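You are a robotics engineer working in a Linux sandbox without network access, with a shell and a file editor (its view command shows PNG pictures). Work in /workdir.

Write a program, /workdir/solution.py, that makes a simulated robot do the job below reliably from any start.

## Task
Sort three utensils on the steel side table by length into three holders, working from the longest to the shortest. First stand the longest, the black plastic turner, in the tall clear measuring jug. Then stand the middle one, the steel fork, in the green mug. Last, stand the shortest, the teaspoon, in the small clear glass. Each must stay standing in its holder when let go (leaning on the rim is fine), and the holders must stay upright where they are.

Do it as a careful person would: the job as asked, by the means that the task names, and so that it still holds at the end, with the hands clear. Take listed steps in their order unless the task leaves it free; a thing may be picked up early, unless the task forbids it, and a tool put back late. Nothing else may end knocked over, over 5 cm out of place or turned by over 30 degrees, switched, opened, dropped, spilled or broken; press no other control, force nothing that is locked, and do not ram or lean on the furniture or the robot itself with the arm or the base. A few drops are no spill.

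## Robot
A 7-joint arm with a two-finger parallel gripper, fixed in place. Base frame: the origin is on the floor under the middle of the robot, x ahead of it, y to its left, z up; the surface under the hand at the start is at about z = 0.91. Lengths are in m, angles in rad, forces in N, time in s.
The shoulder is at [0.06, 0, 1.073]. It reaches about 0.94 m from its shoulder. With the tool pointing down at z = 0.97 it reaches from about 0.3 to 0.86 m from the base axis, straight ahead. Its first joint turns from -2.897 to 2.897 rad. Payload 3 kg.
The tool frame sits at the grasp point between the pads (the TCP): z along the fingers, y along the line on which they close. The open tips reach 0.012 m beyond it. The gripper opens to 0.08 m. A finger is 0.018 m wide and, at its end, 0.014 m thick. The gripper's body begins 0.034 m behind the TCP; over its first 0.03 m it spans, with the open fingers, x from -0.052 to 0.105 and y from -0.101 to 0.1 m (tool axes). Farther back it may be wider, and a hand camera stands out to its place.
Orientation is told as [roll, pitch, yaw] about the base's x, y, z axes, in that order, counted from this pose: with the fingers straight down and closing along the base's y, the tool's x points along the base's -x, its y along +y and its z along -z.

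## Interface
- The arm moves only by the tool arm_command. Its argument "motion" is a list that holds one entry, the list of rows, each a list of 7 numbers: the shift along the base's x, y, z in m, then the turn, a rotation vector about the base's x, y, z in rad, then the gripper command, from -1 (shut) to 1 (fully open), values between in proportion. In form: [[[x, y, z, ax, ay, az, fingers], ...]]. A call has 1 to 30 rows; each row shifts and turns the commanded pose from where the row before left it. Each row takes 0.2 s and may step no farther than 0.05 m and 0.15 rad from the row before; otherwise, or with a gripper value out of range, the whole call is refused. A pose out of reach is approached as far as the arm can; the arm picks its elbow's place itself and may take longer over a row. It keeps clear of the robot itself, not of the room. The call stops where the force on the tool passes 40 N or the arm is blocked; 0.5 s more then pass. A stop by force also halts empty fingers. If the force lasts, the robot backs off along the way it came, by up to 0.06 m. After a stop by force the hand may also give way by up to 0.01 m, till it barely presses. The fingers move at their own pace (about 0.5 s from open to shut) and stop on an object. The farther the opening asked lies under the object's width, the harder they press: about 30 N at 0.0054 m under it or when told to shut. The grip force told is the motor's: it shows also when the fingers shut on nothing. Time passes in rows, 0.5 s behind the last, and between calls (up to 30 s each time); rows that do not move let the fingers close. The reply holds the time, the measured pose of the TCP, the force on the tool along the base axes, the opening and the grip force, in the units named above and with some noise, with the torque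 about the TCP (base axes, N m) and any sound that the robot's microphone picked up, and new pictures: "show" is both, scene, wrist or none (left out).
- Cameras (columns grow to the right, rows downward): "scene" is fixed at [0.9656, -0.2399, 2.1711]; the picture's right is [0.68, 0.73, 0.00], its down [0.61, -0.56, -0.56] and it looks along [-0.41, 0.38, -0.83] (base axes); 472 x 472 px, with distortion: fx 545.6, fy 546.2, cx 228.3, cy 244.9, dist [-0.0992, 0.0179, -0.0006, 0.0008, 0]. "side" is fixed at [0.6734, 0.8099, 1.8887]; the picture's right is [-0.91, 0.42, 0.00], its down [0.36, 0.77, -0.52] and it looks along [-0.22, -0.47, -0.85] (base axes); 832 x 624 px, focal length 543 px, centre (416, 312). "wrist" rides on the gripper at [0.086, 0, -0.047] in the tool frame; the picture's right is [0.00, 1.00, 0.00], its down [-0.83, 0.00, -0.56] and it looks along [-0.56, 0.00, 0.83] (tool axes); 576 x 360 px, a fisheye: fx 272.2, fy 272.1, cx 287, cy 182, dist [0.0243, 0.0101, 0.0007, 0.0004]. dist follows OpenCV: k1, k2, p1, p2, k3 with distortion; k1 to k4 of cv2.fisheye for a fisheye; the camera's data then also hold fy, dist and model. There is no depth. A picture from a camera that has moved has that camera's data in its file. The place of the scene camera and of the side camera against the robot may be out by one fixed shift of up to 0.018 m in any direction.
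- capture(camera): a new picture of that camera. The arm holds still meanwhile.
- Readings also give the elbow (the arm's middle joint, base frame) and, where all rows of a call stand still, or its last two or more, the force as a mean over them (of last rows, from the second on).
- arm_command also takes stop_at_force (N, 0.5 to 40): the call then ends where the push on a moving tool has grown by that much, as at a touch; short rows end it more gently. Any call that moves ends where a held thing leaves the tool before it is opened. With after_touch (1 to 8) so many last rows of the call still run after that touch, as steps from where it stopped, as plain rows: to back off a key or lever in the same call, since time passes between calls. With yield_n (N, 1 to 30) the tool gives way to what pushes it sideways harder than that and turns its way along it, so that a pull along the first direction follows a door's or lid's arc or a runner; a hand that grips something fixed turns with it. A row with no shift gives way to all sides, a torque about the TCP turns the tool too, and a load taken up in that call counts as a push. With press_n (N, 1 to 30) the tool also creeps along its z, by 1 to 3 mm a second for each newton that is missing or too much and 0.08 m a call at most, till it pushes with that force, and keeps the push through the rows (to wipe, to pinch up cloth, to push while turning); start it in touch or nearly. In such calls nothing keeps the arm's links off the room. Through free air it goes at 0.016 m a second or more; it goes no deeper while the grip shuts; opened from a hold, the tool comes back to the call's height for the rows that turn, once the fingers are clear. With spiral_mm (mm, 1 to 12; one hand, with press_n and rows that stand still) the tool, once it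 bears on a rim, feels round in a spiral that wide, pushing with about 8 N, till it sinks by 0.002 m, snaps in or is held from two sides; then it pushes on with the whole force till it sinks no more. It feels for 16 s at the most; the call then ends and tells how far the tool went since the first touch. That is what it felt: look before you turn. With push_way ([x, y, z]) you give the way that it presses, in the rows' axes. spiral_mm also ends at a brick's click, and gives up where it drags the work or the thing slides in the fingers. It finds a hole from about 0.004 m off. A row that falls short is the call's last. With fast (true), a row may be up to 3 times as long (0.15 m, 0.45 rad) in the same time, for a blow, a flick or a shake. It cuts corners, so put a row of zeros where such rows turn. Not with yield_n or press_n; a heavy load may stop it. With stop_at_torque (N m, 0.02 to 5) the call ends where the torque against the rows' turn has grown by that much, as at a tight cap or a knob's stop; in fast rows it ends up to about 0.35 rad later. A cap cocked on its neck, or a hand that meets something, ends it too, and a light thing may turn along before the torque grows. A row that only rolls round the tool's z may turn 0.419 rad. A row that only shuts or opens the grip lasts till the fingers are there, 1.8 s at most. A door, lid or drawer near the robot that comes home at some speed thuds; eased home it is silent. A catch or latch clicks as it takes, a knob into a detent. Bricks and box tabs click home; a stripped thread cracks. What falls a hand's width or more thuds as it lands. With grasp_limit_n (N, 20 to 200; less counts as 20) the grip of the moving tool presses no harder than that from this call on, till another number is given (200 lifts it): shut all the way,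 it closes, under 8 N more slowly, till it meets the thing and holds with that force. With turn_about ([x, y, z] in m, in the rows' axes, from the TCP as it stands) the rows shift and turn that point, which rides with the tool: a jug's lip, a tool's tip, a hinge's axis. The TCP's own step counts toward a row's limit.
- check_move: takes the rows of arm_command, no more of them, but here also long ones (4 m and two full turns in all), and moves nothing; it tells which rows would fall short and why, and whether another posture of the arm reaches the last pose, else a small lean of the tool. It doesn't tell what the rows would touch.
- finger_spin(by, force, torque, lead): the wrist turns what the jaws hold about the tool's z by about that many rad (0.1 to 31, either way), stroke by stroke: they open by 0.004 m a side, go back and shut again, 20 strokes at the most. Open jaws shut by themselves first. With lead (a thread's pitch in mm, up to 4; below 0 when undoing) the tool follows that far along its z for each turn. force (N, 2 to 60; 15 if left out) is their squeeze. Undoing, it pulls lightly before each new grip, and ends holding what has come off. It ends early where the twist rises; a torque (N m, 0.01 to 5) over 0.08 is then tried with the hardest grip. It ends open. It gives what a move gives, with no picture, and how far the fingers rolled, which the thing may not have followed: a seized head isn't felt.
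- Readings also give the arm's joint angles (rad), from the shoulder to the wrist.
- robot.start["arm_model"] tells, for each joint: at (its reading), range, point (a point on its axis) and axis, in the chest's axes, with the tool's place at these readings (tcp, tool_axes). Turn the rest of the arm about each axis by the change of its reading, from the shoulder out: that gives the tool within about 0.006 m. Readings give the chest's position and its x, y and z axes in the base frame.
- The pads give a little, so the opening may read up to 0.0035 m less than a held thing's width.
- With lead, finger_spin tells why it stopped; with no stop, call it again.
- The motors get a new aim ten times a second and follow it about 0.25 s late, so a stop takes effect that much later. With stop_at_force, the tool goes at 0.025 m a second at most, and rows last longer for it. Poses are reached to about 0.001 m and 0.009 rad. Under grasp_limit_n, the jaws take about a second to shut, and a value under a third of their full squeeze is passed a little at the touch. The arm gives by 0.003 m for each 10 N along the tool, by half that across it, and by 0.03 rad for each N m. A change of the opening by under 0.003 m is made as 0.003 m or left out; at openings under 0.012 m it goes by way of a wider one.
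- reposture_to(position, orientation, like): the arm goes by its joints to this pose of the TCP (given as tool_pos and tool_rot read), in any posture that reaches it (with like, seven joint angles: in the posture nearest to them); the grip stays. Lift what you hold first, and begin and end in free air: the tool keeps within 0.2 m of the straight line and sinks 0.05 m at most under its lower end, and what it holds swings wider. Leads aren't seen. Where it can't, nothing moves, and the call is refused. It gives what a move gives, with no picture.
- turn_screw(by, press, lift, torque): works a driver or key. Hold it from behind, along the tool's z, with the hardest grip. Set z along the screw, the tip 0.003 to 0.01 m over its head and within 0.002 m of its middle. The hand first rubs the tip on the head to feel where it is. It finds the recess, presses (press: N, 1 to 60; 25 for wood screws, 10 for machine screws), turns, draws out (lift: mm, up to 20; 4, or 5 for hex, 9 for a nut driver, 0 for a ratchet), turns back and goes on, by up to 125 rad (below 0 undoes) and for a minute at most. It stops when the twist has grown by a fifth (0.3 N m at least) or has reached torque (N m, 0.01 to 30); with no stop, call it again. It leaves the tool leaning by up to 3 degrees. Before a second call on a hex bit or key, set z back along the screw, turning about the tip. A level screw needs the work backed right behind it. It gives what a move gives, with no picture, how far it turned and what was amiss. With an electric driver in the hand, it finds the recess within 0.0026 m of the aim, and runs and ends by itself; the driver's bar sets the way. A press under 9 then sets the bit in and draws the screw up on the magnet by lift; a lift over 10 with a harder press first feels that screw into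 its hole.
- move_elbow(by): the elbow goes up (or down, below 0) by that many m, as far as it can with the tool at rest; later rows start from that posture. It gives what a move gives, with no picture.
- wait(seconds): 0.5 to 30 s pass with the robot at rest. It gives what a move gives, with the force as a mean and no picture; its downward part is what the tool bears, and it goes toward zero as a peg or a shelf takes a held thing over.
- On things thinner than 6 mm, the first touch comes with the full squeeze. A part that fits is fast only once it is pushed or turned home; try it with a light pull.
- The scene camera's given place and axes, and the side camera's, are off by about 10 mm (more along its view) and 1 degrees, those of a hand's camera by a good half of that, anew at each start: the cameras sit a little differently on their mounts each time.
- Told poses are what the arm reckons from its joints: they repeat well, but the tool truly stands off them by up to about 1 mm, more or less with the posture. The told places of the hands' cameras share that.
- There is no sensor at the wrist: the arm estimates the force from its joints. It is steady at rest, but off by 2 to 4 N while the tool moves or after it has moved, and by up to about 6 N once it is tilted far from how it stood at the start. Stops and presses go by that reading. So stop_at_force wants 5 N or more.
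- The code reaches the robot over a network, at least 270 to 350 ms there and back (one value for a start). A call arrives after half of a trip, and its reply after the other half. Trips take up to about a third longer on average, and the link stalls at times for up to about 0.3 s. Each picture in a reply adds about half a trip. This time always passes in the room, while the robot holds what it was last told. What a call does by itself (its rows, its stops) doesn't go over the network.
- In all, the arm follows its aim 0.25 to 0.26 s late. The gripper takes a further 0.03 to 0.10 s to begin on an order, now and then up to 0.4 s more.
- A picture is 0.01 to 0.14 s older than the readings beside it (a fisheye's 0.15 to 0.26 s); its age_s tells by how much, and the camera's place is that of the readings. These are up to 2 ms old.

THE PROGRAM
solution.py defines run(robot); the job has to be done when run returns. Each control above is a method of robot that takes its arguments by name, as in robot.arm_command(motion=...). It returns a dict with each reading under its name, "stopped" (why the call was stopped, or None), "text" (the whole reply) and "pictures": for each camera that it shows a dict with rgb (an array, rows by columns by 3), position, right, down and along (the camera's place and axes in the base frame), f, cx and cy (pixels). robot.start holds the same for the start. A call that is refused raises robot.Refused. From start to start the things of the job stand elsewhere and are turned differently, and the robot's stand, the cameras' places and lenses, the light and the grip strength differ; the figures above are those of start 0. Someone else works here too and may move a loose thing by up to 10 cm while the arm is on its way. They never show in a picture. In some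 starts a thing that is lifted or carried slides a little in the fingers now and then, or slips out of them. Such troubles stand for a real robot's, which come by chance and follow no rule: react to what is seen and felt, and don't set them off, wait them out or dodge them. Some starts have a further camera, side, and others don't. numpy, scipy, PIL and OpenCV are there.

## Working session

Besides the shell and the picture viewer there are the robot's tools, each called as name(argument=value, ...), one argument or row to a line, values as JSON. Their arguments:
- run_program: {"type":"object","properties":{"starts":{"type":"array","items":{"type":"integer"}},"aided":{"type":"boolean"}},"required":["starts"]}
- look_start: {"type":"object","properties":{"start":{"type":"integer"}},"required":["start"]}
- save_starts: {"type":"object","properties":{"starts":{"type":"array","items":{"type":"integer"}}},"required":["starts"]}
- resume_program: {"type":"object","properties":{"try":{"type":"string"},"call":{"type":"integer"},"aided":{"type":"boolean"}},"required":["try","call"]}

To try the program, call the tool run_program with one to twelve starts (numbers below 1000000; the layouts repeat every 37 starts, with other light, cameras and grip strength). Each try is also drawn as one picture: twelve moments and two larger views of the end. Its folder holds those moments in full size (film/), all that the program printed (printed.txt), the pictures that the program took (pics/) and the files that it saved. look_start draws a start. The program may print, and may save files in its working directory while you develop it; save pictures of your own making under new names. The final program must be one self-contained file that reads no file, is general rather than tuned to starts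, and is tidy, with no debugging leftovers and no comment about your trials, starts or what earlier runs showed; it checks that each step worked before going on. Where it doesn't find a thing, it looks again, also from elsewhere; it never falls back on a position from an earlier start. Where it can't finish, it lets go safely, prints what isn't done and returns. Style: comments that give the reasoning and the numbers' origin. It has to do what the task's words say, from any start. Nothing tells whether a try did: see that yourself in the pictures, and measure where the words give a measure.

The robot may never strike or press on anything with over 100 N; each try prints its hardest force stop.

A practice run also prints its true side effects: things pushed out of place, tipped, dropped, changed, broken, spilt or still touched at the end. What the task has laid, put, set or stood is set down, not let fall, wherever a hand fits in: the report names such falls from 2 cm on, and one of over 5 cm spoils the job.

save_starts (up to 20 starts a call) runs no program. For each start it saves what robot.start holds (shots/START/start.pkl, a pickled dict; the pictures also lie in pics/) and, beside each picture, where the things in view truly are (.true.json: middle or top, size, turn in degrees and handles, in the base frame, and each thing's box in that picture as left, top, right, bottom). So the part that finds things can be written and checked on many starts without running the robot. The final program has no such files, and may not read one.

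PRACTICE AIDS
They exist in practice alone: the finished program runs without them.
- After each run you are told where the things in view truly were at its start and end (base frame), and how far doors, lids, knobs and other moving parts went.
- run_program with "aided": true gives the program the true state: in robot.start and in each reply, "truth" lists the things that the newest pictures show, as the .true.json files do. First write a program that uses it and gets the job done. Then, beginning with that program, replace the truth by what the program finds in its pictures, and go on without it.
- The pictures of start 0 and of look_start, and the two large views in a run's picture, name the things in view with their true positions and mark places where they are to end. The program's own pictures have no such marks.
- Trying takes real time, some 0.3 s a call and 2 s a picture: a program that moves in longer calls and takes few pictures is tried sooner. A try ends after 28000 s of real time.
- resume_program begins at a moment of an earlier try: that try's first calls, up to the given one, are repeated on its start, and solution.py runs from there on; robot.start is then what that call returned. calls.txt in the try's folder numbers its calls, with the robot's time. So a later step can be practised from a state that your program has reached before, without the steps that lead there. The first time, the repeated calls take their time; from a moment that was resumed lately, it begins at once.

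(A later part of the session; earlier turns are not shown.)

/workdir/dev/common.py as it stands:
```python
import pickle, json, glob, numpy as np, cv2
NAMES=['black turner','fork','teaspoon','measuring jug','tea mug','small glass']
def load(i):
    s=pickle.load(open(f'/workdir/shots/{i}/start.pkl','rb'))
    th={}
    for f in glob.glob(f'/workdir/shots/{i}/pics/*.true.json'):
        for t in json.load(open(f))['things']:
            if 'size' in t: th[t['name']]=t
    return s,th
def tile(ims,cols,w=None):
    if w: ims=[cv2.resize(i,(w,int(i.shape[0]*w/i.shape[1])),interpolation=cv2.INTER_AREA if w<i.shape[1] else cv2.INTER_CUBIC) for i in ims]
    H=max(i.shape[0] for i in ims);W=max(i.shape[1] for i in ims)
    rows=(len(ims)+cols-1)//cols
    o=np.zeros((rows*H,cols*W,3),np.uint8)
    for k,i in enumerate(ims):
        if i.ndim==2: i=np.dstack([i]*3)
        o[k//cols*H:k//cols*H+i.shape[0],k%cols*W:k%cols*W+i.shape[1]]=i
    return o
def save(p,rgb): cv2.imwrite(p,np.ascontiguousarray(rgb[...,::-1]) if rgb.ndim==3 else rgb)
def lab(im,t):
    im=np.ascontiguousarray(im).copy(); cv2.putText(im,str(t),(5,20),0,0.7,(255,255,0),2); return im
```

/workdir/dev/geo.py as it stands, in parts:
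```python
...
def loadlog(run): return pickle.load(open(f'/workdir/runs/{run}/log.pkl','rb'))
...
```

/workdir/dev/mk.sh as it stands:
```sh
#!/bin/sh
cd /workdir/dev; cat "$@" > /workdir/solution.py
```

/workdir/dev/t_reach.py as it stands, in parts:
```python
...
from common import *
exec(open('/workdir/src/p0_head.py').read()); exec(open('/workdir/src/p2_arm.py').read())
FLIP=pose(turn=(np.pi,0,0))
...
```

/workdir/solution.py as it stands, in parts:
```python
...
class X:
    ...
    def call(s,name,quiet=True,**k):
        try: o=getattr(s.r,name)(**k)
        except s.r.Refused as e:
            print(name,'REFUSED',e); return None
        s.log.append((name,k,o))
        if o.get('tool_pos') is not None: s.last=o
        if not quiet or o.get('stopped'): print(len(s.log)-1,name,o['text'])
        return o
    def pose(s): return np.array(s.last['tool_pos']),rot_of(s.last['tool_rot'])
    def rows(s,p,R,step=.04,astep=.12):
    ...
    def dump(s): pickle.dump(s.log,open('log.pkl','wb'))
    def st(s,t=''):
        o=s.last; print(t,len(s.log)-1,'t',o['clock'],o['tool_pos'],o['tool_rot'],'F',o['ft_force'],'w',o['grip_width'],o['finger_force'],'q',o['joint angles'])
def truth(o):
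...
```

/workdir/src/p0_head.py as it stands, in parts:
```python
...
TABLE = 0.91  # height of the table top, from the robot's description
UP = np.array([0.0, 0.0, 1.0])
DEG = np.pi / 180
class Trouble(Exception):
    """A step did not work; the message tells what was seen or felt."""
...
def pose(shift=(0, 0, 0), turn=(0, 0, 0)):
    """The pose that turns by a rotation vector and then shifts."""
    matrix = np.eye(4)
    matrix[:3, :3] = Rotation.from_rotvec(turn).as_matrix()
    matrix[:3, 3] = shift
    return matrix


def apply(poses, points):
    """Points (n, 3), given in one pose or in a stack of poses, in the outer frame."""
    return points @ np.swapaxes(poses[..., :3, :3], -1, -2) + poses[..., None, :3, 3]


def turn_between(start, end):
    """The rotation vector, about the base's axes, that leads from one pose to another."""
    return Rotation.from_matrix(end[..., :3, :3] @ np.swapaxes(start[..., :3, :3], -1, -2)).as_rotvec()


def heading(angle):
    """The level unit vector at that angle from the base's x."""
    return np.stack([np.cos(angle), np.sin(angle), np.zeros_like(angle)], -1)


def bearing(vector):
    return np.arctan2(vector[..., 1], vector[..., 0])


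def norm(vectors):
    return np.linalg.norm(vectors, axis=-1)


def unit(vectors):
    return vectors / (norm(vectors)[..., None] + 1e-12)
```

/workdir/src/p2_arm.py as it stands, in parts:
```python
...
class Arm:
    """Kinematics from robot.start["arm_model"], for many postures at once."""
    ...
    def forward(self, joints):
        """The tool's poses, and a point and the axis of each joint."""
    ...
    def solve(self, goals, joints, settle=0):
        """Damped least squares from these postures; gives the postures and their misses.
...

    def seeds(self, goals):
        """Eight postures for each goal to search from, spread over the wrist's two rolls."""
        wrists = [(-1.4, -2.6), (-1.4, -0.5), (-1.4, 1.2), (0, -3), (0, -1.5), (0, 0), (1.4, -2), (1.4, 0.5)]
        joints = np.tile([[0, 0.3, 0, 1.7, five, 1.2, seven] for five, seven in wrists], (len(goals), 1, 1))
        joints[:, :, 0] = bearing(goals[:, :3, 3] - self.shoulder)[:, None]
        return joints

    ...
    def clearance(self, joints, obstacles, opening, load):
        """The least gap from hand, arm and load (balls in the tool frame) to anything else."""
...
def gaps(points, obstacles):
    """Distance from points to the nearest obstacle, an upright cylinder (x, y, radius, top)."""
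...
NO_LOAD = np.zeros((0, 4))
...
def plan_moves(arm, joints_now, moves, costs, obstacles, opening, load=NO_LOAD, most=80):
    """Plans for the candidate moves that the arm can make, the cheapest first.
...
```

View /workdir/dev/a.png

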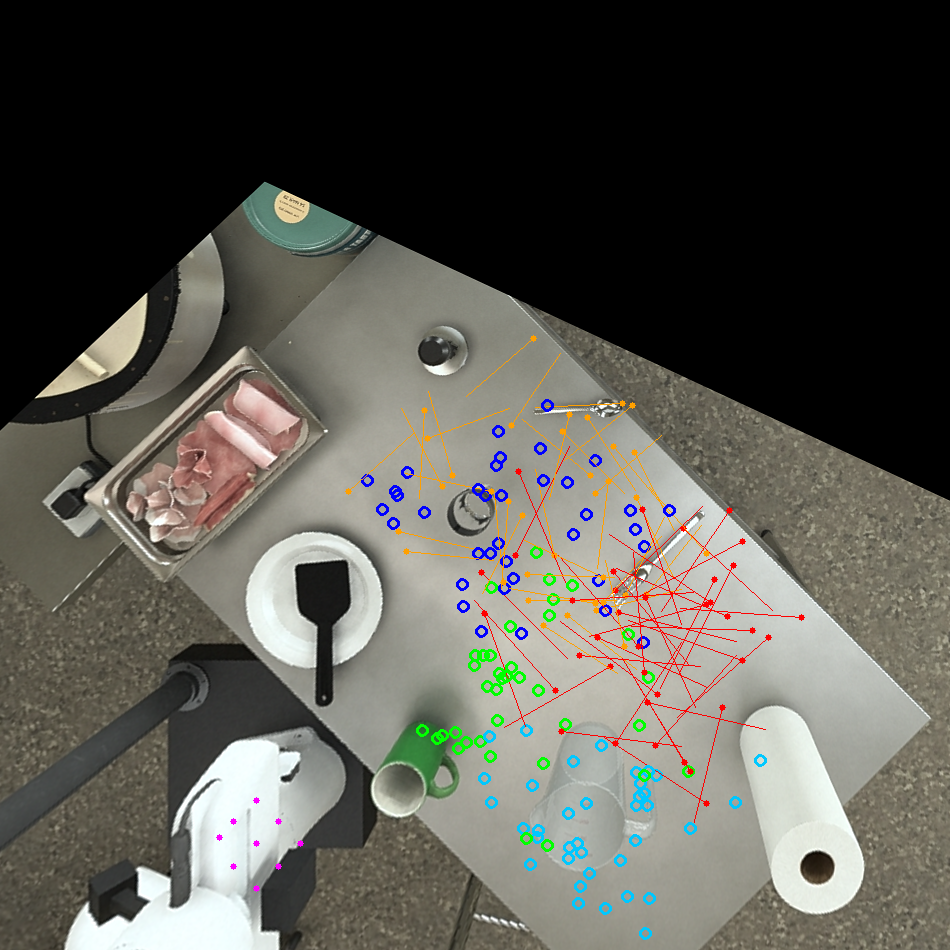

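```bash
cd /workdir/src; cat > p1_shapes.py <<'E'


# ---------------------------------------------------------------- the things' shapes

def table_of(text):
    """Two rows of numbers in m from pairs "a:b" in mm."""
    return np.array([pair.split(":") for pair in text.split()], float).T / 1000


class Round:
    """A thing that is round about an upright axis; its frame is under that axis, on the table.

    `rings` gives radius:height of its circular edges from the foot up, `lugs` the reach:height
    of a handle (along x) or a spout (reach below 0), and `inside` its hollow, from the floor up.
    """

    def __init__(self, name, rings, lugs="", inside=""):
        self.name = name
        self.radii, self.heights = table_of(rings)
        self.top = self.heights.max()
        self.lugs = table_of(lugs).T if lugs else []
        self.inside = table_of(inside) if inside else None

    def blocks(self, place):
        """Upright cylinders (x, y, radius, top) that cover it."""
        blocks = [(*place[:2, 3], radius + 0.002, TABLE + height + 0.002)
                  for radius, height in zip(self.radii, self.heights)]
        for reach, height in self.lugs:
            # Lugs are at most 24 mm wide.
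            for out in np.arange(abs(reach) - 0.012, self.radii.max() - 0.012, -0.015):
                blocks.append((*(place[:2, 3] + np.sign(reach) * out * place[:2, 0]), 0.013, TABLE + height))
        return blocks


class Tray:
    """An open box with its length along x."""

    def __init__(self, name, length, width, top):
        self.name, self.half, self.top = name, np.array([length, width]) / 2, top

    def blocks(self, place):
        length, width = self.half
        middles = [(x, 0, 0) for x in np.linspace(width - length, length - width, 5)]
        corners = [(a * (length - 0.025), b * (width - 0.025), 0) for a in (-1, 1) for b in (-1, 1)]
        return [(x, y, radius, TABLE + self.top) for points, radius in ((middles, width + 0.004), (corners, 0.033))
                for x, y, _ in apply(place, np.array(points))]


class Utensil:
    """A bent strip; x runs from its middle to its head, and z is up as it lies face up.

    `heights` and `halves` give x:height and x:half width along it.  `holds` are the places (x)
    where the handle is gripped, the best first, and `lean` is how far it is set leaning.
    """

    def __init__(self, name, heights, halves, thickness, holds, opening, lean):
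        self.name, self.thickness, self.holds, self.opening, self.lean = name, thickness, holds, opening, lean
        self.heights, self.halves = table_of(heights), table_of(halves)
        along = np.linspace(*self.halves[0, [0, -1]], 41)
        self.spine, self.half = self.point(along), np.interp(along, *self.halves)
        across = self.half[:, None] * [0, 1, 0]
        self.edges = np.vstack([self.spine + across, self.spine - across])
        self.tip = self.spine[-1]

    def point(self, along):
        return np.stack([along, np.zeros_like(along), np.interp(along, *self.heights)], -1)

    def balls(self, place):
        """Balls of 8 mm radius over its two edges."""
        return np.array([(*point, 0.008) for point in apply(place, self.edges[::3])])

    def blocks(self, place):
        return [(x, y, half + 0.003, z + 0.004)
                for (x, y, z), half in zip(apply(place, self.spine[::2]), self.half[::2])]

    def at_rest(self, face_down):
        """How it lies on a level top: pitched so that its centre of mass is lowest."""
        turns = np.array([pose(turn=(0, pitch, 0)) @ pose(turn=(np.pi * face_down, 0, 0))
                          for pitch in np.arange(-12, 12, 0.1) * DEG])
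        heights = apply(turns, self.spine)[..., 2]
        best = np.argmin(np.average(heights, 1, self.half) - heights.min(1))
        return pose((0, 0, TABLE + self.thickness / 2 - heights[best].min())) @ turns[best]


# All measures are taken from close pictures of the things.
JUG = Round("measuring jug", "49.4:3 54:75 58.8:145", lugs="101:140 -72:147", inside="47:4 56.5:145")
MUG = Round("green mug", "37.5:4 38:95", lugs="77:88", inside="34:7 35:95")
GLASS = Round("small glass", "25.3:2 31:80", inside="23:10 29:80")
DISH = Round("dish", "105:20")
PAD = Round("greasing pad", "37.5:12 22.5:64")
ROLL = Round("paper roll", "58:230")
TRAY = Tray("ham tray", 0.325, 0.176, 0.065)
# The holds leave the fingers 20 mm or more over the rim when the head stands on the floor, and
# the openings leave 10 mm on each side of the handle.  Each lean is under half of what the
# holder allows, and enough to make the utensil settle away from the hand.
TURNER = Utensil("turner", "-105:21.7 0:4.3 20:1 105:1",
                 "-105:5 -101:10.5 -95:12.3 6:10.5 10:16 20:30 28:38 40:41.5 99:41.5 103:40 105:36",
                 0.002, holds=(-0.085, -0.075), opening=0.046, lean=5 * DEG)
FORK = Utensil("fork", "-97.5:3.5 -85:1.7 -70:2.5 -60:3.8 -40:6.8 -20:8.8 0:10.5 15:11.5 20:11.3 30:9 40:6 "
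               "50:2.8 60:1.2 70:2.2 80:7 90:14.5 97.5:21",
               "-97.5:4 -90:5.3 -70:5.1 -50:4.6 -30:3.6 -10:2.9 10:2.4 16:2.7 22:5 30:9 36:11 45:12 60:12 97.5:11",
               0.0025, holds=(-0.028, -0.01, 0.008), opening=0.03, lean=14 * DEG)
SPOON = Utensil("teaspoon", "-70:2 -58:1.2 -50:1.8 -40:3.2 -30:5 -20:7.2 -10:9.2 0:11.2 10:13 17:13.5 24:12.5 70:11",
                "-70:3.5 -50:4 -20:3.2 10:2.3 24:2.5 27:7.2 33:11.5 40:13.8 47:14.5 54:13.8 61:11.5 67:7.2 70:1",
                0.002, holds=(-0.028, -0.01, 0.01), opening=0.028, lean=12 * DEG)
PAIRS = {TURNER: JUG, FORK: MUG, SPOON: GLASS}
E
cat > p3_body.py <<'E'


# ---------------------------------------------------------------- moving

HAND_DOWN = pose(turn=(0, np.pi, 0))  # the tool at roll, pitch and yaw 0


class Body:
    """Moves the robot and keeps its newest readings."""

    def __init__(self, robot):
        self.robot, self.arm = robot, Arm(robot.start)
        self.opening = robot.start["grip_width"]  # as last asked
        self.load = NO_LOAD
        self.note(robot.start)

    def note(self, reply):
        self.joints, self.width = np.array(reply["joint angles"]), reply["grip_width"]
        self.tool = pose(reply["tool_pos"], Rotation.from_euler("xyz", reply["tool_rot"]).as_rotvec()) @ HAND_DOWN
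        self.stopped = reply["stopped"]

    def gripping(self):
        # The thinnest handle is 4.6 mm wide, and the pads may hide 3.5 mm of that.
        return self.opening == 0 and self.width > 0.001

    def rows(self, rows, **options):
        fingers = self.opening / 0.04 - 1
        self.note(self.robot.arm_command(motion=[[[*map(float, row), fingers] for row in rows]], **options))

    def grip(self, opening):
        self.opening = opening
        self.rows(np.zeros((2, 6)))

    def slide(self, goal, step=0.02, **options):
        """Goes straight to a pose, or till something stops the tool."""
        shift, turn = goal[:3, 3] - self.tool[:3, 3], turn_between(self.tool, goal)
        count = int(np.clip(max(norm(shift) / step, norm(turn) / 0.1) + 1, 1, 30))
        self.rows([np.hstack([shift, turn]) / count] * count, **options)

    def feel(self, goal):
        """Goes slowly to a pose and stops at a touch: 7 N is just over the reading's own error."""
        self.slide(goal, step=0.005, stop_at_force=7)

    def check(self, goal):
        if len(self.load) and not self.gripping():
            raise Trouble("the utensil slipped out of the fingers")
        if self.stopped or norm(goal[:3, 3] - self.tool[:3, 3]) > 0.005:
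            raise Trouble(f"the arm fell short: {self.stopped}")

    def go(self, goal):
        self.slide(goal)
        self.check(goal)

    def route(self, joints, obstacles):
        """Postures that lead to this one: up as far as needed, straight across, and down.

        The joints give the hand's turn on the way.  The TCP keeps to the line between two
        places over the table, so that whatever slips lands on the table.
        """
        ends = np.array([self.joints, joints])
        start, end = self.arm.forward(ends)[0][:, :3, 3]
        gap_at_ends = self.arm.clearance(ends, obstacles, self.opening, self.load)
        share = np.linspace(0, 1, 41)[:, None]
        # Ask for 30 mm of room, but near either end for no more than it has itself.
        need = np.minimum(0.03, (gap_at_ends - 0.004 + 0.15 * np.hstack([share, 1 - share])).min(1))
        best = None
        for rise, inward in itertools.product((0, 0.03, 0.06, 0.1, 0.15, 0.2, 0.27), (0, 0.25)):
            across = np.clip((share - rise / 2) / (1 - rise), 0, 1)
            hump = np.minimum(1, 4 * np.minimum(share, 1 - share))
            points = start + across * (end - start) + rise * hump * UP
            # The line is bent round the robot's column, and drawn in where it is out of reach.
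            radial = (points - self.arm.shoulder) * [1, 1, 0]
            radius = norm(radial)[:, None]
            points += hump * unit(radial) * (np.maximum(radius - inward * np.clip(radius - 0.45, 0, None), 0.33) - radius)
            route = self.arm.bend(ends[0] + across * (ends[1] - ends[0]), points)
            lack = (need - self.arm.clearance(route, obstacles, self.opening, self.load)).max()
            if best is None or lack < best[0]:
                best = lack, route
            if lack <= 0:
                break
        if best[0] > 0.015:
            raise Trouble("there is no clear way for the arm")
        return best[1]

    def travel(self, goal, joints, obstacles):
        """Follows a route in hops so short that the joints' straight way stays within 8 mm of it."""
        route, at = self.route(joints, obstacles), 0
        tools = self.arm.forward(route)[0]
        tools[-1] = goal
        while at < len(route) - 1:
            to = at + 1
            while to < len(route) - 1 and np.abs(route[to + 1] - route[at]).max() < 0.7:
                cut = self.arm.forward(np.linspace(route[at], route[to + 1], to + 2 - at))[0]
                if norm(cut[:, :3, 3] - tools[at:to + 2, :3, 3]).max() > 0.008:
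                    break
                to += 1
            angles = Rotation.from_matrix((tools[to] @ HAND_DOWN)[:3, :3]).as_euler("xyz")
            try:
                self.note(self.robot.reposture_to(position=tools[to, :3, 3].tolist(),
                                                  orientation=angles.tolist(), like=route[to].tolist()))
            except self.robot.Refused as refusal:
                raise Trouble(f"the arm refused a move: {refusal}") from None
            self.check(tools[to])
            at = to
E
python - <<'E'
s=open('/workdir/src/p2_arm.py').read()
s=s.replace('''    def seeds(self, goals):''','''    def bend(self, joints, points):
        """The nearest postures that have the TCP at these points, however the tool turns."""
        for _ in range(8):
            tools, pivots, axes = self.forward(joints)
            columns = np.cross(axes, tools[:, None, :3, 3] - pivots)
            change = (columns @ np.linalg.solve(columns.transpose(0, 2, 1) @ columns + 1e-3 * np.eye(3),
                                                (points - tools[:, :3, 3])[..., None]))[..., 0]
            joints = np.clip(joints + np.clip(change, -0.3, 0.3), self.low + 0.04, self.high - 0.04)
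            joints[:, 3] = np.maximum(joints[:, 3], 0.56)
        return joints

    def seeds(self, goals):''')
open('/workdir/src/p2_arm.py','w').write(s)
E
cat > p6_job.py <<'E'


# ---------------------------------------------------------------- the job

def grip_pose(shape, lying, along, tilt, roll=0.0, flip=0):
    """The tool on a lying utensil's handle, its fingers tilted to point toward the head.

    Unflipped, the camera is on the head's side.
    """
    tool = (pose(turn=UP * bearing(lying[:3, 0])) @ pose(turn=(roll, 0, 0)) @ pose(turn=(0, -tilt, 0))
            @ pose(turn=(np.pi, 0, 0)) @ pose(turn=(0, 0, np.pi * flip)))
    corners = np.array([(x, side * (shape.opening / 2 + 0.012), 0.012) for x in (-0.009, 0.009) for side in (-1, 1)])
    lowest = apply(tool, corners)[:, 2].min()
    tool[:3, 3] = apply(lying, shape.point(np.array([along])))[0]
    tool[2, 3] = max(tool[2, 3], TABLE + 0.001 - lowest)  # the tips pass 1 mm over the table
    return tool


def lifts(tool):
    """Two ways off the table: straight up, and half drawn back, which spares some reach."""
    return [[pose(way * height) @ tool for height in (0, 0.04, 0.08)] for way in (UP, unit(UP - tool[:3, 2]))]


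def standing_pose(shape, holder, held):
    """The utensil in a holder at the origin, head down and leaning toward x, away from the hand."""
    tool = np.linalg.inv(held)
    shaft = unit(shape.point(tool[0, 3]) - shape.tip)
    face = np.cross([0, 1, 0], shaft)
    face *= np.sign(face @ tool[:3, 2])
    upright = np.eye(4)
    upright[:3, :3] = [face, np.cross(shaft, face), shaft]
    standing = pose(turn=(0, shape.lean, 0)) @ upright
    edges = apply(standing, shape.edges)
    radii, heights = holder.inside
    drop = heights[0] + shape.thickness / 2 - edges[:, 2].min()
    x, y, z = edges[edges[:, 2] + drop < holder.top].T
    # It goes in straight down, so it is put where its edges have the most room at the end.
    shifts = -(x.min() + x.max()) / 2 + np.linspace(-0.02, 0.02, 41)[:, None]
    room = (np.interp(z + drop, heights, radii) - np.hypot(x + shifts, y)).min(1)
    return pose((shifts[room.argmax(), 0], 0, drop)) @ standing


class Job:
    def __init__(self, robot):
        self.body = Body(robot)
        self.eyes = Eyes(self.body)
        self.places = self.eyes.places
        self.stood = []
        self.held = None  # the utensil's pose in the tool's frame

    def obstacles(self, but=None):
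        blocks = [block for shape, place in self.places.items() if shape is not but and shape not in self.stood
                  for block in shape.blocks(place)]
        for shape in self.stood:
            # It may have settled toward any side; leaning, it stands out by up to half its free length.
            holder, length = PAIRS[shape], 2 * shape.tip[0]
            blocks.append((*self.places[holder][:2, 3], holder.radii.max() + (length - holder.top) / 2, TABLE + length))
        return blocks

    def plans(self, moves, costs, shape, load=NO_LOAD, **options):
        return plan_moves(self.body.arm, self.body.joints, moves, costs, self.obstacles(but=shape),
                          shape.opening, load, **options)

    def arrive(self, plan, shape):
        self.body.travel(plan.tools[-1], plan.joints[-1], self.obstacles(but=shape if self.held is not None else None))

    # -------------------------------- picking up and laying down

    def direct_grips(self, shape, lying):
        """Grips from which the utensil can be stood; the more the hand leans, the higher it stays later."""
        options = [(lift, cost) for tilt, cost in ((35, 0), (27, 0.6), (20, 1.5))
                   for lift in lifts(grip_pose(shape, lying, shape.holds[0], tilt * DEG))]
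        return [move for move, _ in options], [cost for _, cost in options]

    def plan_pick(self, shape, direct_only):
        """A plan, and whether it leads straight to the holder."""
        lying = self.places[shape]
        tried = set()
        for plan in self.plans(*self.direct_grips(shape, lying), shape):
            if plan.index not in tried and (plan.cost < 4.5 or direct_only):
                tried.add(plan.index)
                if self.plan_stand(shape, np.linalg.inv(plan.tools[0]) @ lying):
                    return plan, True
        options = [(lift, 0.1 * abs(roll) + 0.01 * abs(tilt) + 0.2 * rank)
                   for rank, along in enumerate(shape.holds) for tilt in (0, -12, 12, -24, 24, -35, 35)
                   for roll in (0, -7, 7, -14, 14, -20, 20) for flip in (0, 1)
                   for lift in lifts(grip_pose(shape, lying, along, tilt * DEG, roll * DEG, flip))]
        for most in (80, 600):
            plans = self.plans(*zip(*options), shape, most=most)
            if plans:
                return plans[0], False
        raise Trouble(f"no grip reaches the {shape.name}")

    def pick(self, shape, direct_only):
        self.body.grip(shape.opening)
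        for _ in range(4):
            lying = self.places[shape]
            plan, direct = self.plan_pick(shape, direct_only)
            debug('pick', shape.name, 'direct' if direct else 'fetch', plan.index, round(plan.cost, 2))
            self.arrive(plan, shape)
            self.eyes.look_for(shape)
            # A small correction is made on the way down; after a larger one the plan no longer holds.
            if norm(apply(self.places[shape], shape.spine) - apply(lying, shape.spine)).max() < 0.012:
                break
        else:
            raise Trouble(f"the {shape.name} does not stay where it is seen")
        grip, middle, above = level_shift(lying, self.places[shape]) @ plan.tools
        self.body.go(grip @ pose() if False else pose(unit(above[:3, 3] - grip[:3, 3]) * 0.015) @ grip)
        self.body.feel(grip)
        debug('down', self.body.stopped, np.round(1e3 * (self.body.tool[:3, 3] - grip[:3, 3]), 1))
        if self.body.tool[2, 3] > grip[2, 3] + 0.004:
            raise Trouble(f"the fingers met something over the {shape.name}")
        self.body.grip(0)
        debug('shut', self.body.width)
        if not self.body.gripping():
            raise Trouble(f"the fingers shut beside the {shape.name}")
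        self.hold(shape, np.linalg.inv(self.body.tool) @ self.places[shape])
        self.body.go(above)
        self.hold(shape, self.eyes.look_in_hand(shape, self.held))
        return direct

    def hold(self, shape, held):
        self.held = held
        self.body.load = NO_LOAD if held is None else shape.balls(held)

    def free_spots(self, shape):
        """Resting poses amid the things found, where the table is sure to be."""
        hull = cv2.convexHull(np.float32([place[:2, 3] for place in self.eyes.first_places.values()]))
        rest = shape.at_rest(face_down=self.places[shape][2, 2] < 0)
        obstacles = self.obstacles(but=shape)
        spots = []
        for radius, angle in itertools.product((0.4, 0.48, 0.56, 0.64), np.arange(-90, 91, 7) * DEG):
            middle = self.body.arm.shoulder * [1, 1, 0] + radius * heading(angle)
            for turn in np.arange(-90, 91, 30) * DEG:
                lying = pose(middle, UP * (angle + turn)) @ rest
                inside = min(cv2.pointPolygonTest(hull, point[:2], True) for point in apply(lying, shape.spine[[0, -1]]))
                if inside > 0.02 and gaps(apply(lying, shape.edges), obstacles).min() > 0.025:
                    spots.append(lying)
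        return spots

    def lay_aside(self, shape):
        """Lays the utensil where a direct grip reaches it, by as short a way as may be."""
        spots = self.free_spots(shape)
        costs = [2 * norm(spot[:3, 3] - self.body.tool[:3, 3]) for spot in spots]
        regrips = {}
        for plan in self.plans([lifts(grip_pose(shape, spot, shape.holds[0], 35 * DEG))[0] for spot in spots],
                               costs, shape, most=150):
            regrips.setdefault(plan.index, plan.cost)
        moves = [lifts(spots[index] @ np.linalg.inv(self.held))[0] for index in regrips]
        plans = moves and self.plans(moves, list(regrips.values()), shape, self.body.load)
        if not plans:
            raise Trouble(f"there is no free spot for the {shape.name}")
        plan = plans[0]
        debug('lay', len(spots), len(regrips), round(plan.cost, 2))
        self.arrive(plan, shape)
        self.body.go(pose(0.015 * UP) @ plan.tools[0])
        self.body.feel(pose(-0.002 * UP) @ plan.tools[0])
        debug('laid', self.body.stopped, np.round(1e3 * (self.body.tool[:3, 3] - plan.tools[0][:3, 3]), 1))
        self.places[shape] = plan.tools[0] @ self.held
        self.hold(shape, None)
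        self.body.grip(shape.opening)
        self.body.go(plan.tools[-1])

    # -------------------------------- standing

    def plan_stand(self, shape, held):
        """The hand may come from any side; it starts with the head 20 mm over the rim."""
        holder = PAIRS[shape]
        tool = standing_pose(shape, holder, held) @ np.linalg.inv(held)
        depth = holder.top - holder.inside[1, 0] + 0.02
        moves = [[pose(self.places[holder][:3, 3] + share * depth * UP, UP * side) @ tool for share in (0, 0.5, 1)]
                 for side in np.arange(0, 360, 15) * DEG]
        plans = self.plans(moves, np.zeros(len(moves)), shape)
        return plans[0] if plans else None

    def stand(self, shape):
        holder = PAIRS[shape]
        for _ in range(4):
            place, held = self.places[holder], self.held
            plan = self.plan_stand(shape, held)
            if not plan:
                raise Trouble(f"the hand cannot reach over the {holder.name}")
            debug('stand', shape.name, plan.index, round(plan.cost, 2))
            self.arrive(plan, shape)
            self.eyes.look_for(holder)
            if norm(self.places[holder][:3, 3] - place[:3, 3]) < 0.002:
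                break
        down, _, above = plan.tools
        self.body.feel(pose(-0.006 * UP) @ down)
        debug('in', self.body.stopped, np.round(1e3 * (self.body.tool[:3, 3] - down[:3, 3]), 1), self.body.width)
        self.eyes.look_for(holder)
        if not self.body.gripping():
            raise Trouble("the utensil slipped out of the fingers")
        self.hold(shape, None)
        self.body.grip(shape.opening)
        self.eyes.look_for(holder)
        self.body.grip(0.06)
        self.body.go(pose(0.06 * unit(UP - down[:3, 2])) @ self.body.tool)
        self.eyes.look_for(holder)
        self.stood.append(shape)

    def sort_one(self, shape):
        direct_only = False
        for _ in range(8):
            try:
                if self.pick(shape, direct_only):
                    return self.stand(shape)
                self.lay_aside(shape)
                direct_only = True
            except Trouble as trouble:
                print(f"{shape.name}: {trouble}")
                if self.body.gripping():
                    raise
                self.hold(shape, None)
                self.body.grip(shape.opening)
                self.body.slide(pose(0.05 * UP) @ self.body.tool)
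                self.eyes.look_for(shape)


def level_shift(before, after):
    """The shift and the turn about the vertical that lead from one lying pose to the other."""
    turn = pose(turn=UP * (bearing(after[:3, 0]) - bearing(before[:3, 0])))
    return pose(after[:3, 3] * [1, 1, 0]) @ turn @ pose(before[:3, 3] * [-1, -1, 0])


def run(robot):
    job = Job(robot)
    for shape in PAIRS:
        job.sort_one(shape)
    job.body.slide(pose(0.05 * UP) @ job.body.tool)
E
cat > ../dev/aided_eyes.py <<'E'


TRUE={'black turner':TURNER,'fork':FORK,'teaspoon':SPOON,'measuring jug':JUG,'tea mug':MUG,'small glass':GLASS}
def true_place(t):
    sh=TRUE[t['name']]; yaw=t['yaw']*DEG; c=np.array(t['centre'])*[1,1,0]
    if isinstance(sh,Round): return pose(c+TABLE*UP+{JUG:-.0145,MUG:-.019,GLASS:0}[sh]*heading(yaw),UP*yaw)
    if sh is TURNER:
        P=pose(c,UP*(yaw+np.pi))
        if t['foot_top_z'][0]>.913: return P@pose((0,0,TABLE+.0097),(0,2*DEG,0))
        return P@sh.at_rest(t['tilt']>90)
    return pose(c,UP*yaw)@sh.at_rest(t['tilt']>90)
class Eyes:
    def __init__(s,body):
        s.body=body; s.places={}; s.take(body.robot.start)
        for c in ('scene','side'): s.take(body.robot.capture(camera=c))
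        F=s.places[TURNER]; F=pose(F[:3,3]*[1,1,0]+TABLE*UP,UP*(bearing(F[:3,0])-95*DEG))@pose((-.0145,.049,0))
        s.places.update({DISH:F,PAD:F@pose((.196,.384,0)),ROLL:F@pose((.72,-.235,0)),TRAY:F@pose((-.135,.219,0),UP*45*DEG)})
        s.first_places=dict(s.places)
    def take(s,o,but=None):
        for t in o['truth']:
            if t['name'] in TRUE and TRUE[t['name']] is not but: s.places[TRUE[t['name']]]=true_place(t)
    def look_for(s,shape):
        s.take(s.body.robot.capture(camera='wrist'))
        s.take(s.body.robot.capture(camera='side'))
    def look_in_hand(s,shape,held):
        s.body.robot.capture(camera='wrist'); return held
E
cat > ../dev/wrap.py <<'E'


import pickle, time, traceback
LOG=[]
def debug(*a):
    with open('debug.txt','a') as f: print(len(LOG)-1,*a,file=f)
class Rec:
    def __init__(s,r): s._r=r; s.start=r.start; s.Refused=r.Refused; LOG.append(('start',{},r.start))
    def __getattr__(s,n):
        def f(**k):
            o=getattr(s._r,n)(**k); LOG.append((n,k,o)); return o
        return f
_run=run
_print=print
def print(*a,**k):
    if not k: debug('PRINT',*a)
    _print(*a,**k)
def run(robot):
    t=time.process_time()
    try: _run(Rec(robot))
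    except Exception: print(traceback.format_exc()[-600:])
    finally:
        debug('cpu',round(time.process_time()-t)); pickle.dump(LOG,open('log.pkl','wb'))
E
cd ../dev; S=../src; ./mk.sh $S/p0_head.py $S/p1_shapes.py $S/p2_arm.py $S/p3_body.py aided_eyes.py $S/p6_job.py wrap.py; python -c "
exec(open('/workdir/solution.py').read())
for s in PAIRS:
  for f in (0,1):
    R=s.at_rest(f); print(s.name,f,np.round(1e3*(apply(R,s.spine[::5])[:,2]-TABLE),1))
"
```

```text
turner 0 [21.7 17.3 13.   8.6  4.3  1.   1.   1.   1. ]
turner 1 [1.  2.8 4.5 6.3 8.1 8.8 6.2 3.7 1.1]
fork 0 [ 3.   1.9  5.1  8.  10.2 10.   3.   3.5 20.9]
fork 1 [ 1.3  4.7  3.7  3.   3.   5.4 14.6 16.3  1.2]
teaspoon 0 [2.8 1.  2.2 4.4 6.6 7.4 4.8 2.9 1. ]
teaspoon 1 [16.4 16.  12.7  8.3  4.   1.   1.5  1.3  1. ]
```

run_program(
  starts=[0,1],
  aided=true,
)

```text
start 0: the program ran to its end; ended at 181 s after 128 calls; force stops 0; side effects: none; picture: runs/007_start0/film.png
truly, at the start (base frame, m): black turner middle [0.186, 0.358, 0.932], turned -85.0 degrees; measuring jug middle [0.612, 0.158, 0.982], turned -10.0 degrees; fork middle [0.704, 0.472, 0.921], turned -136.0 degrees; tea mug middle [0.35, 0.168, 0.957], turned -17.0 degrees; teaspoon middle [0.576, 0.701, 0.917], turned 3.0 degrees; small glass middle [0.427, 0.557, 0.95], turned 100.0 degrees
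truly, at the end (base frame, m): black turner middle [0.612, 0.18, 1.009], turned 52.0 degrees; measuring jug middle [0.612, 0.158, 0.982], turned -10.0 degrees; fork middle [0.314, 0.155, 0.998], turned 45.0 degrees; tea mug middle [0.35, 0.168, 0.957], turned -17.0 degrees; teaspoon middle [0.41, 0.562, 0.976], turned -14.0 degrees; small glass middle [0.427, 0.557, 0.95], turned 100.0 degrees; greasing pad middle [0.368, 0.792, 0.942], turned 135.0 degrees; white dish middle [0.172, 0.407, 0.921], turned 135.0 degrees; ham slice middle [0.114, 0.706, 0.956], its own corners [[0.149, 0.69, 0.956], [0.084, 0.737, 0.954], [0.067, 0.713, 0.958], [0.126, 0.665, 0.953]], 30% lying open; ham slice middle [0.107, 0.691, 0.95], its own corners [[0.164, 0.687, 0.95], [0.1, 0.748, 0.95], [0.047, 0.714, 0.95], [0.116, 0.633, 0.95]], 100% lying open; ham slice middle [0.079, 0.659, 0.958], its own corners [[0.12, 0.637, 0.952], [0.046, 0.693, 0.95], [0.043, 0.688, 0.953], [0.128, 0.633, 0.955]], 28% lying open; cured ham slice middle [0.052, 0.567, 0.953], its own corners [[0.07, 0.608, 0.953], [0.01, 0.55, 0.951], [0.033, 0.523, 0.957], [0.095, 0.583, 0.955]], 64% lying open; ham slice middle [0.037, 0.627, 0.95], its own corners [[0.097, 0.61, 0.95], [0.031, 0.684, 0.95], [-0.02, 0.649, 0.95], [0.042, 0.568, 0.95]], 100% lying open; drain shelf middle [0.037, 0.626, 0.931], turned 133.0 degrees
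truly, parts that move: pail handle turns from 0 (shut) to 190 (open) degrees: -0 at the start, -0 to -0 on the way, -0 at the end

start 1: the program ran to its end; ended at 179 s after 121 calls; force stops 0; side effects: none; picture: runs/007_start1/film.png
truly, at the start (base frame, m): black turner middle [0.222, 0.323, 0.932], turned -85.0 degrees; measuring jug middle [0.473, 0.031, 0.982], turned 103.0 degrees; fork middle [0.723, 0.206, 0.921], turned -123.0 degrees; tea mug middle [0.548, 0.21, 0.957], turned 0.0 degrees; teaspoon middle [0.764, 0.419, 0.917], turned -129.0 degrees; small glass middle [0.322, 0.522, 0.95], turned 117.0 degrees
truly, at the end (base frame, m): black turner middle [0.497, 0.003, 1.009], turned -31.0 degrees; measuring jug middle [0.474, 0.03, 0.982], turned 102.0 degrees; fork middle [0.511, 0.191, 0.998], turned 46.0 degrees; tea mug middle [0.547, 0.21, 0.957], turned 0.0 degrees; teaspoon middle [0.764, 0.419, 0.917], turned -129.0 degrees; small glass middle [0.322, 0.522, 0.95], turned 117.0 degrees
teaspoon: no grip reaches the teaspoon
teaspoon: no grip reaches the teaspoon
teaspoon: no grip reaches the teaspoon
teaspoon: no grip reaches the teaspoon
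teaspoon: no grip reaches the teaspoon
teaspoon: no grip reaches the teaspoon
teaspoon: no grip reaches the teaspoon
teaspoon: no grip reaches the teaspoon
```

```bash
cd /workdir/runs; cat 007_start0/debug.txt; echo; cat 007_start1/debug.txt; head -c 3000 007_start0/calls.txt
```

```text
3 pick turner fetch 87 0.95
10 down None [-0.3  0.3 -0.1]
11 shut 0.0248
13 lay 36 12 1.27
18 laid None [ 0.6  1.  -1. ]
21 pick turner direct 0 0.52
29 down None [ 0.  -0.1 -0.1]
30 shut 0.025
32 stand turner 3 0.65
41 in stopped in row 30: the force on the tool changed by as much as was asked; the commanded pose now lies on the row's line, as far along as the tool got [-0.1 -0.  -0.1] 0.025
51 pick fork fetch 29 0.66
61 down None [-0.3 -0.7 -0.6]
62 shut 0.0083
64 lay 63 29 1.6
69 laid stopped in row 4: the force on the tool changed by as much as was asked; the commanded pose now lies on the row's line, as far along as the tool got [0.3 0.4 0.2]
72 pick fork direct 0 0.25
78 down None [ 0.   0.1 -0.1]
79 shut 0.0081
81 stand fork 15 0.68
88 in stopped in row 23: the force on the tool changed by as much as was asked; the commanded pose now lies on the row's line, as far along as the tool got [-0.2 -0.9 -1.2] 0.0081
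98 pick teaspoon direct 1 0.8
108 down None [-0.4 -0.2 -0.2]
109 shut 0.0065
111 stand teaspoon 11 1.08
118 in None [ 0.5 -0.  -6. ] 0.0065
128 cpu 7

3 pick turner fetch 87 1.2
10 down None [ 0.6  0.1 -0.6]
11 shut 0.025
13 lay 37 19 1.46
18 laid None [ 0.1 -0.3 -1.6]
21 pick turner direct 0 0.54
29 down None [-0.5  0.4 -0.2]
30 shut 0.0252
32 stand turner 21 0.71
42 in stopped in row 30: the force on the tool changed by as much as was asked; the commanded pose now lies on the row's line, as far along as the tool got [-0.   0.2  0.6] 0.0252
52 pick fork direct 4 2.24
60 down None [-0.6  0.  -0.5]
61 shut 0.0084
63 stand fork 15 1.21
71 in stopped in row 23: the force on the tool changed by as much as was asked; the commanded pose now lies on the row's line, as far along as the tool got [-0.3 -0.1 -1.9] 0.0082
81 PRINT teaspoon: no grip reaches the teaspoon
86 PRINT teaspoon: no grip reaches the teaspoon
91 PRINT teaspoon: no grip reaches the teaspoon
96 PRINT teaspoon: no grip reaches the teaspoon
101 PRINT teaspoon: no grip reaches the teaspoon
106 PRINT teaspoon: no grip reaches the teaspoon
111 PRINT teaspoon: no grip reaches the teaspoon
116 PRINT teaspoon: no grip reaches the teaspoon
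121 cpu 37
1 0.3 s capture
2 0.8 s capture
3 2.4 s arm_command
4 5.0 s reposture_to
5 6.9 s reposture_to
6 8.1 s reposture_to
7 8.5 s capture
8 9.0 s capture
9 10.9 s arm_command
10 12.3 s arm_command
11 13.8 s arm_command
12 15.5 s arm_command
13 15.9 s capture
14 17.9 s reposture_to
15 19.8 s reposture_to
16 21.0 s reposture_to
17 22.7 s arm_command
18 24.5 s arm_command
19 26.0 s arm_command
20 27.9 s arm_command
21 29.2 s arm_command
22 31.5 s reposture_to
23 33.5 s reposture_to
24 35.5 s reposture_to
25 36.6 s reposture_to
26 37.0 s capture
27 37.5 s capture
28 39.4 s arm_command
29 40.9 s arm_command
30 42.9 s arm_command
31 44.6 s arm_command
32 44.9 s capture
33 46.6 s reposture_to
34 48.1 s reposture_to
35 50.0 s reposture_to
36 51.4 s reposture_to
37 52.9 s reposture_to
38 54.1 s reposture_to
39 54.4 s capture
40 55.0 s capture
41 63.0 s arm_command
42 63.3 s capture
43 63.9 s capture
44 65.5 s arm_command
45 65.9 s capture
46 66.4 s capture
47 68.0 s arm_command
48 69.6 s arm_command
49 70.1 s capture
50 70.7 s capture
51 72.4 s arm_command
52 74.3 s reposture_to
53 75.8 s reposture_to
54 77.6 s reposture_to
55 79.4 s reposture_to
56 81.0 s reposture_to
57 82.1 s reposture_to
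58 82.4 s capture
59 83.0 s capture
60 84.8 s arm_command
61 86.3 s arm_command
62 87.7 s arm_command
63 89.7 s arm_command
64 90.0 s capture
65 92.8 s reposture_to
66 94.8 s reposture_to
67 96.3 s reposture_to
68 98.0 s arm_command
69 99.9 s arm_command
70 101.3 s arm_command
71 103.0 s arm_command
72 104.2 s arm_command
73 106.5 s reposture_to
74 108.0 s reposture_to
75 108.3 s capture
76 109.0 s capture
77 110.9 s arm_command
78 112.3 s arm_command
79 113.8 s arm_command
80 115.7 s arm_command
81 116.1 s capture
82 118.4 s reposture_to
83 120.5 s reposture_to
84 122.3 s reposture_to
85 124.0 s reposture_to
86 124.3 s capture
87 124.9 s capture
88 130.8 s arm_command
89 131.1 s capture
90 131.6 s capture
91 133.3 s arm_command
92 133.6 s capture
93 134.2 s capture
94 135.9 s arm_command
95 137.3 s arm_command
96 137.8 s capture
97 138.4 s capture
98 140.1 s arm_command
99 141.8 s reposture_to
100 144.1 s reposture_to
101 145.8 s reposture_to
102 148.0 s reposture_to
103 149.6 s reposture_to
104 150.8 s reposture_to
105 151.1 s capture
106 151.6 s capture
107 153.8 s arm_command
108 155.2 s arm_command
109 156.7 s arm_command
110 158.4 s arm_command
111 158.8 s capture
112 160.9 s reposture_to
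113 162.6 s reposture_to
114 163.9 s reposture_to
115 165.3 s reposture_to
116 165.6 s capture
117 166.2 s capture
118 171.3 s arm_command
119 171.6 s capture
120 172.2 s capture
121 173.8 s arm_command
122 174.2 s capture
123 174.7 s capture
124 176.4 s arm_command
125 177.9 s arm_command
126 178.3 s capture
127 178.8 s capture
128 180.4 s arm_command
```

View /workdir/runs/007_start0/film.png

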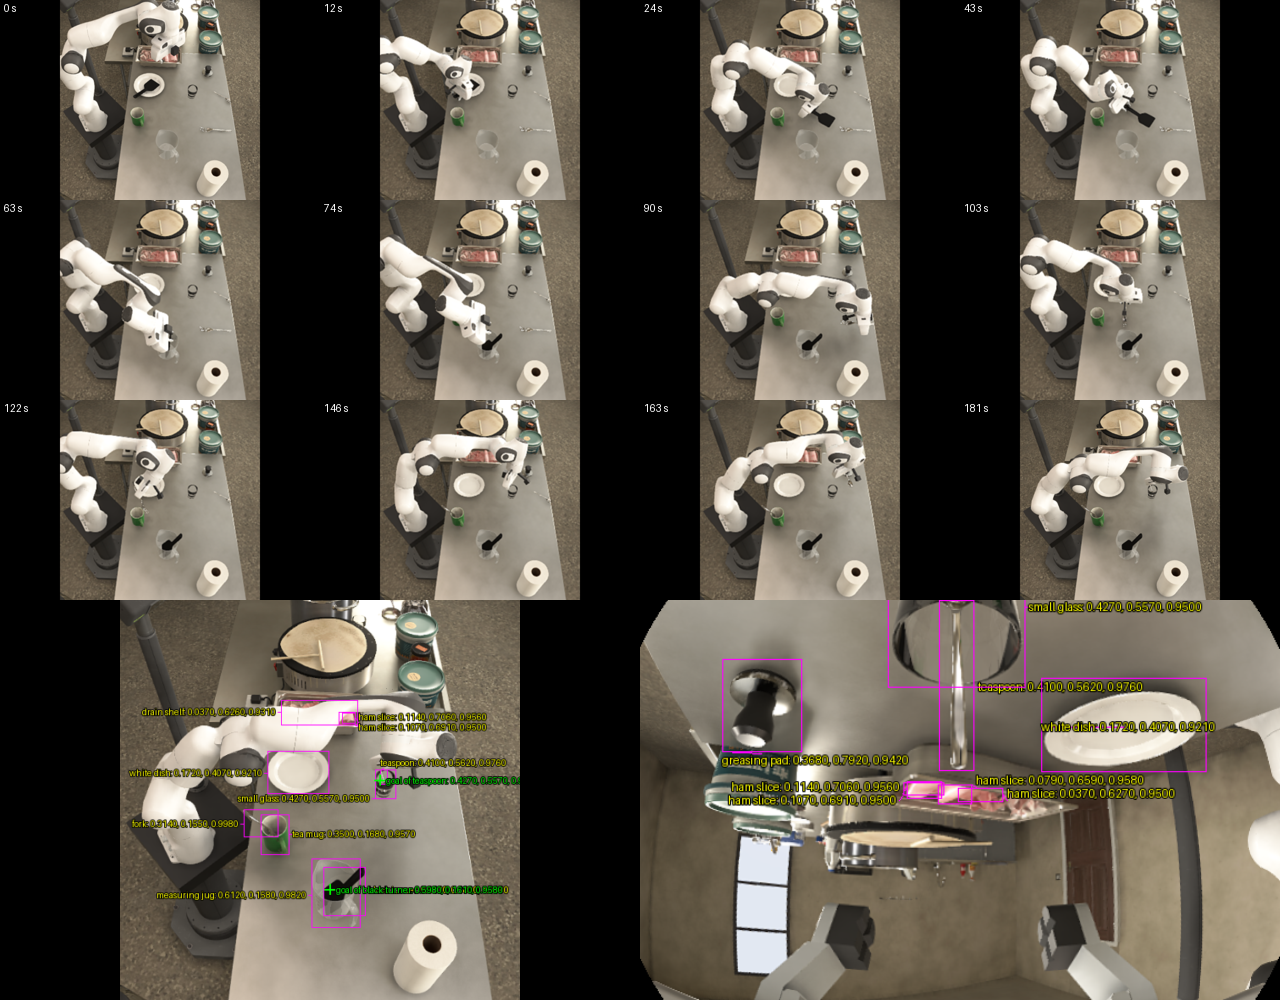

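```bash
cd /workdir/dev; cat > wr.py <<'E'
import sys
from common import *
from geo import *
L=loadlog(sys.argv[1]); a,b=int(sys.argv[2]),int(sys.argv[3]); cam=sys.argv[4] if len(sys.argv)>4 else 'wrist'
ims=[lab(o['pictures'][cam]['rgb'],i) for i,(n,k,o) in enumerate(L) if a<=i<=b and cam in (o.get('pictures') or {})]
print(len(ims)); save('a.png',tile(ims,int(sys.argv[5]) if len(sys.argv)>5 else 4,int(sys.argv[6]) if len(sys.argv)>6 else 400))
E
python wr.py 007_start0 1 200
```

```text
22
```

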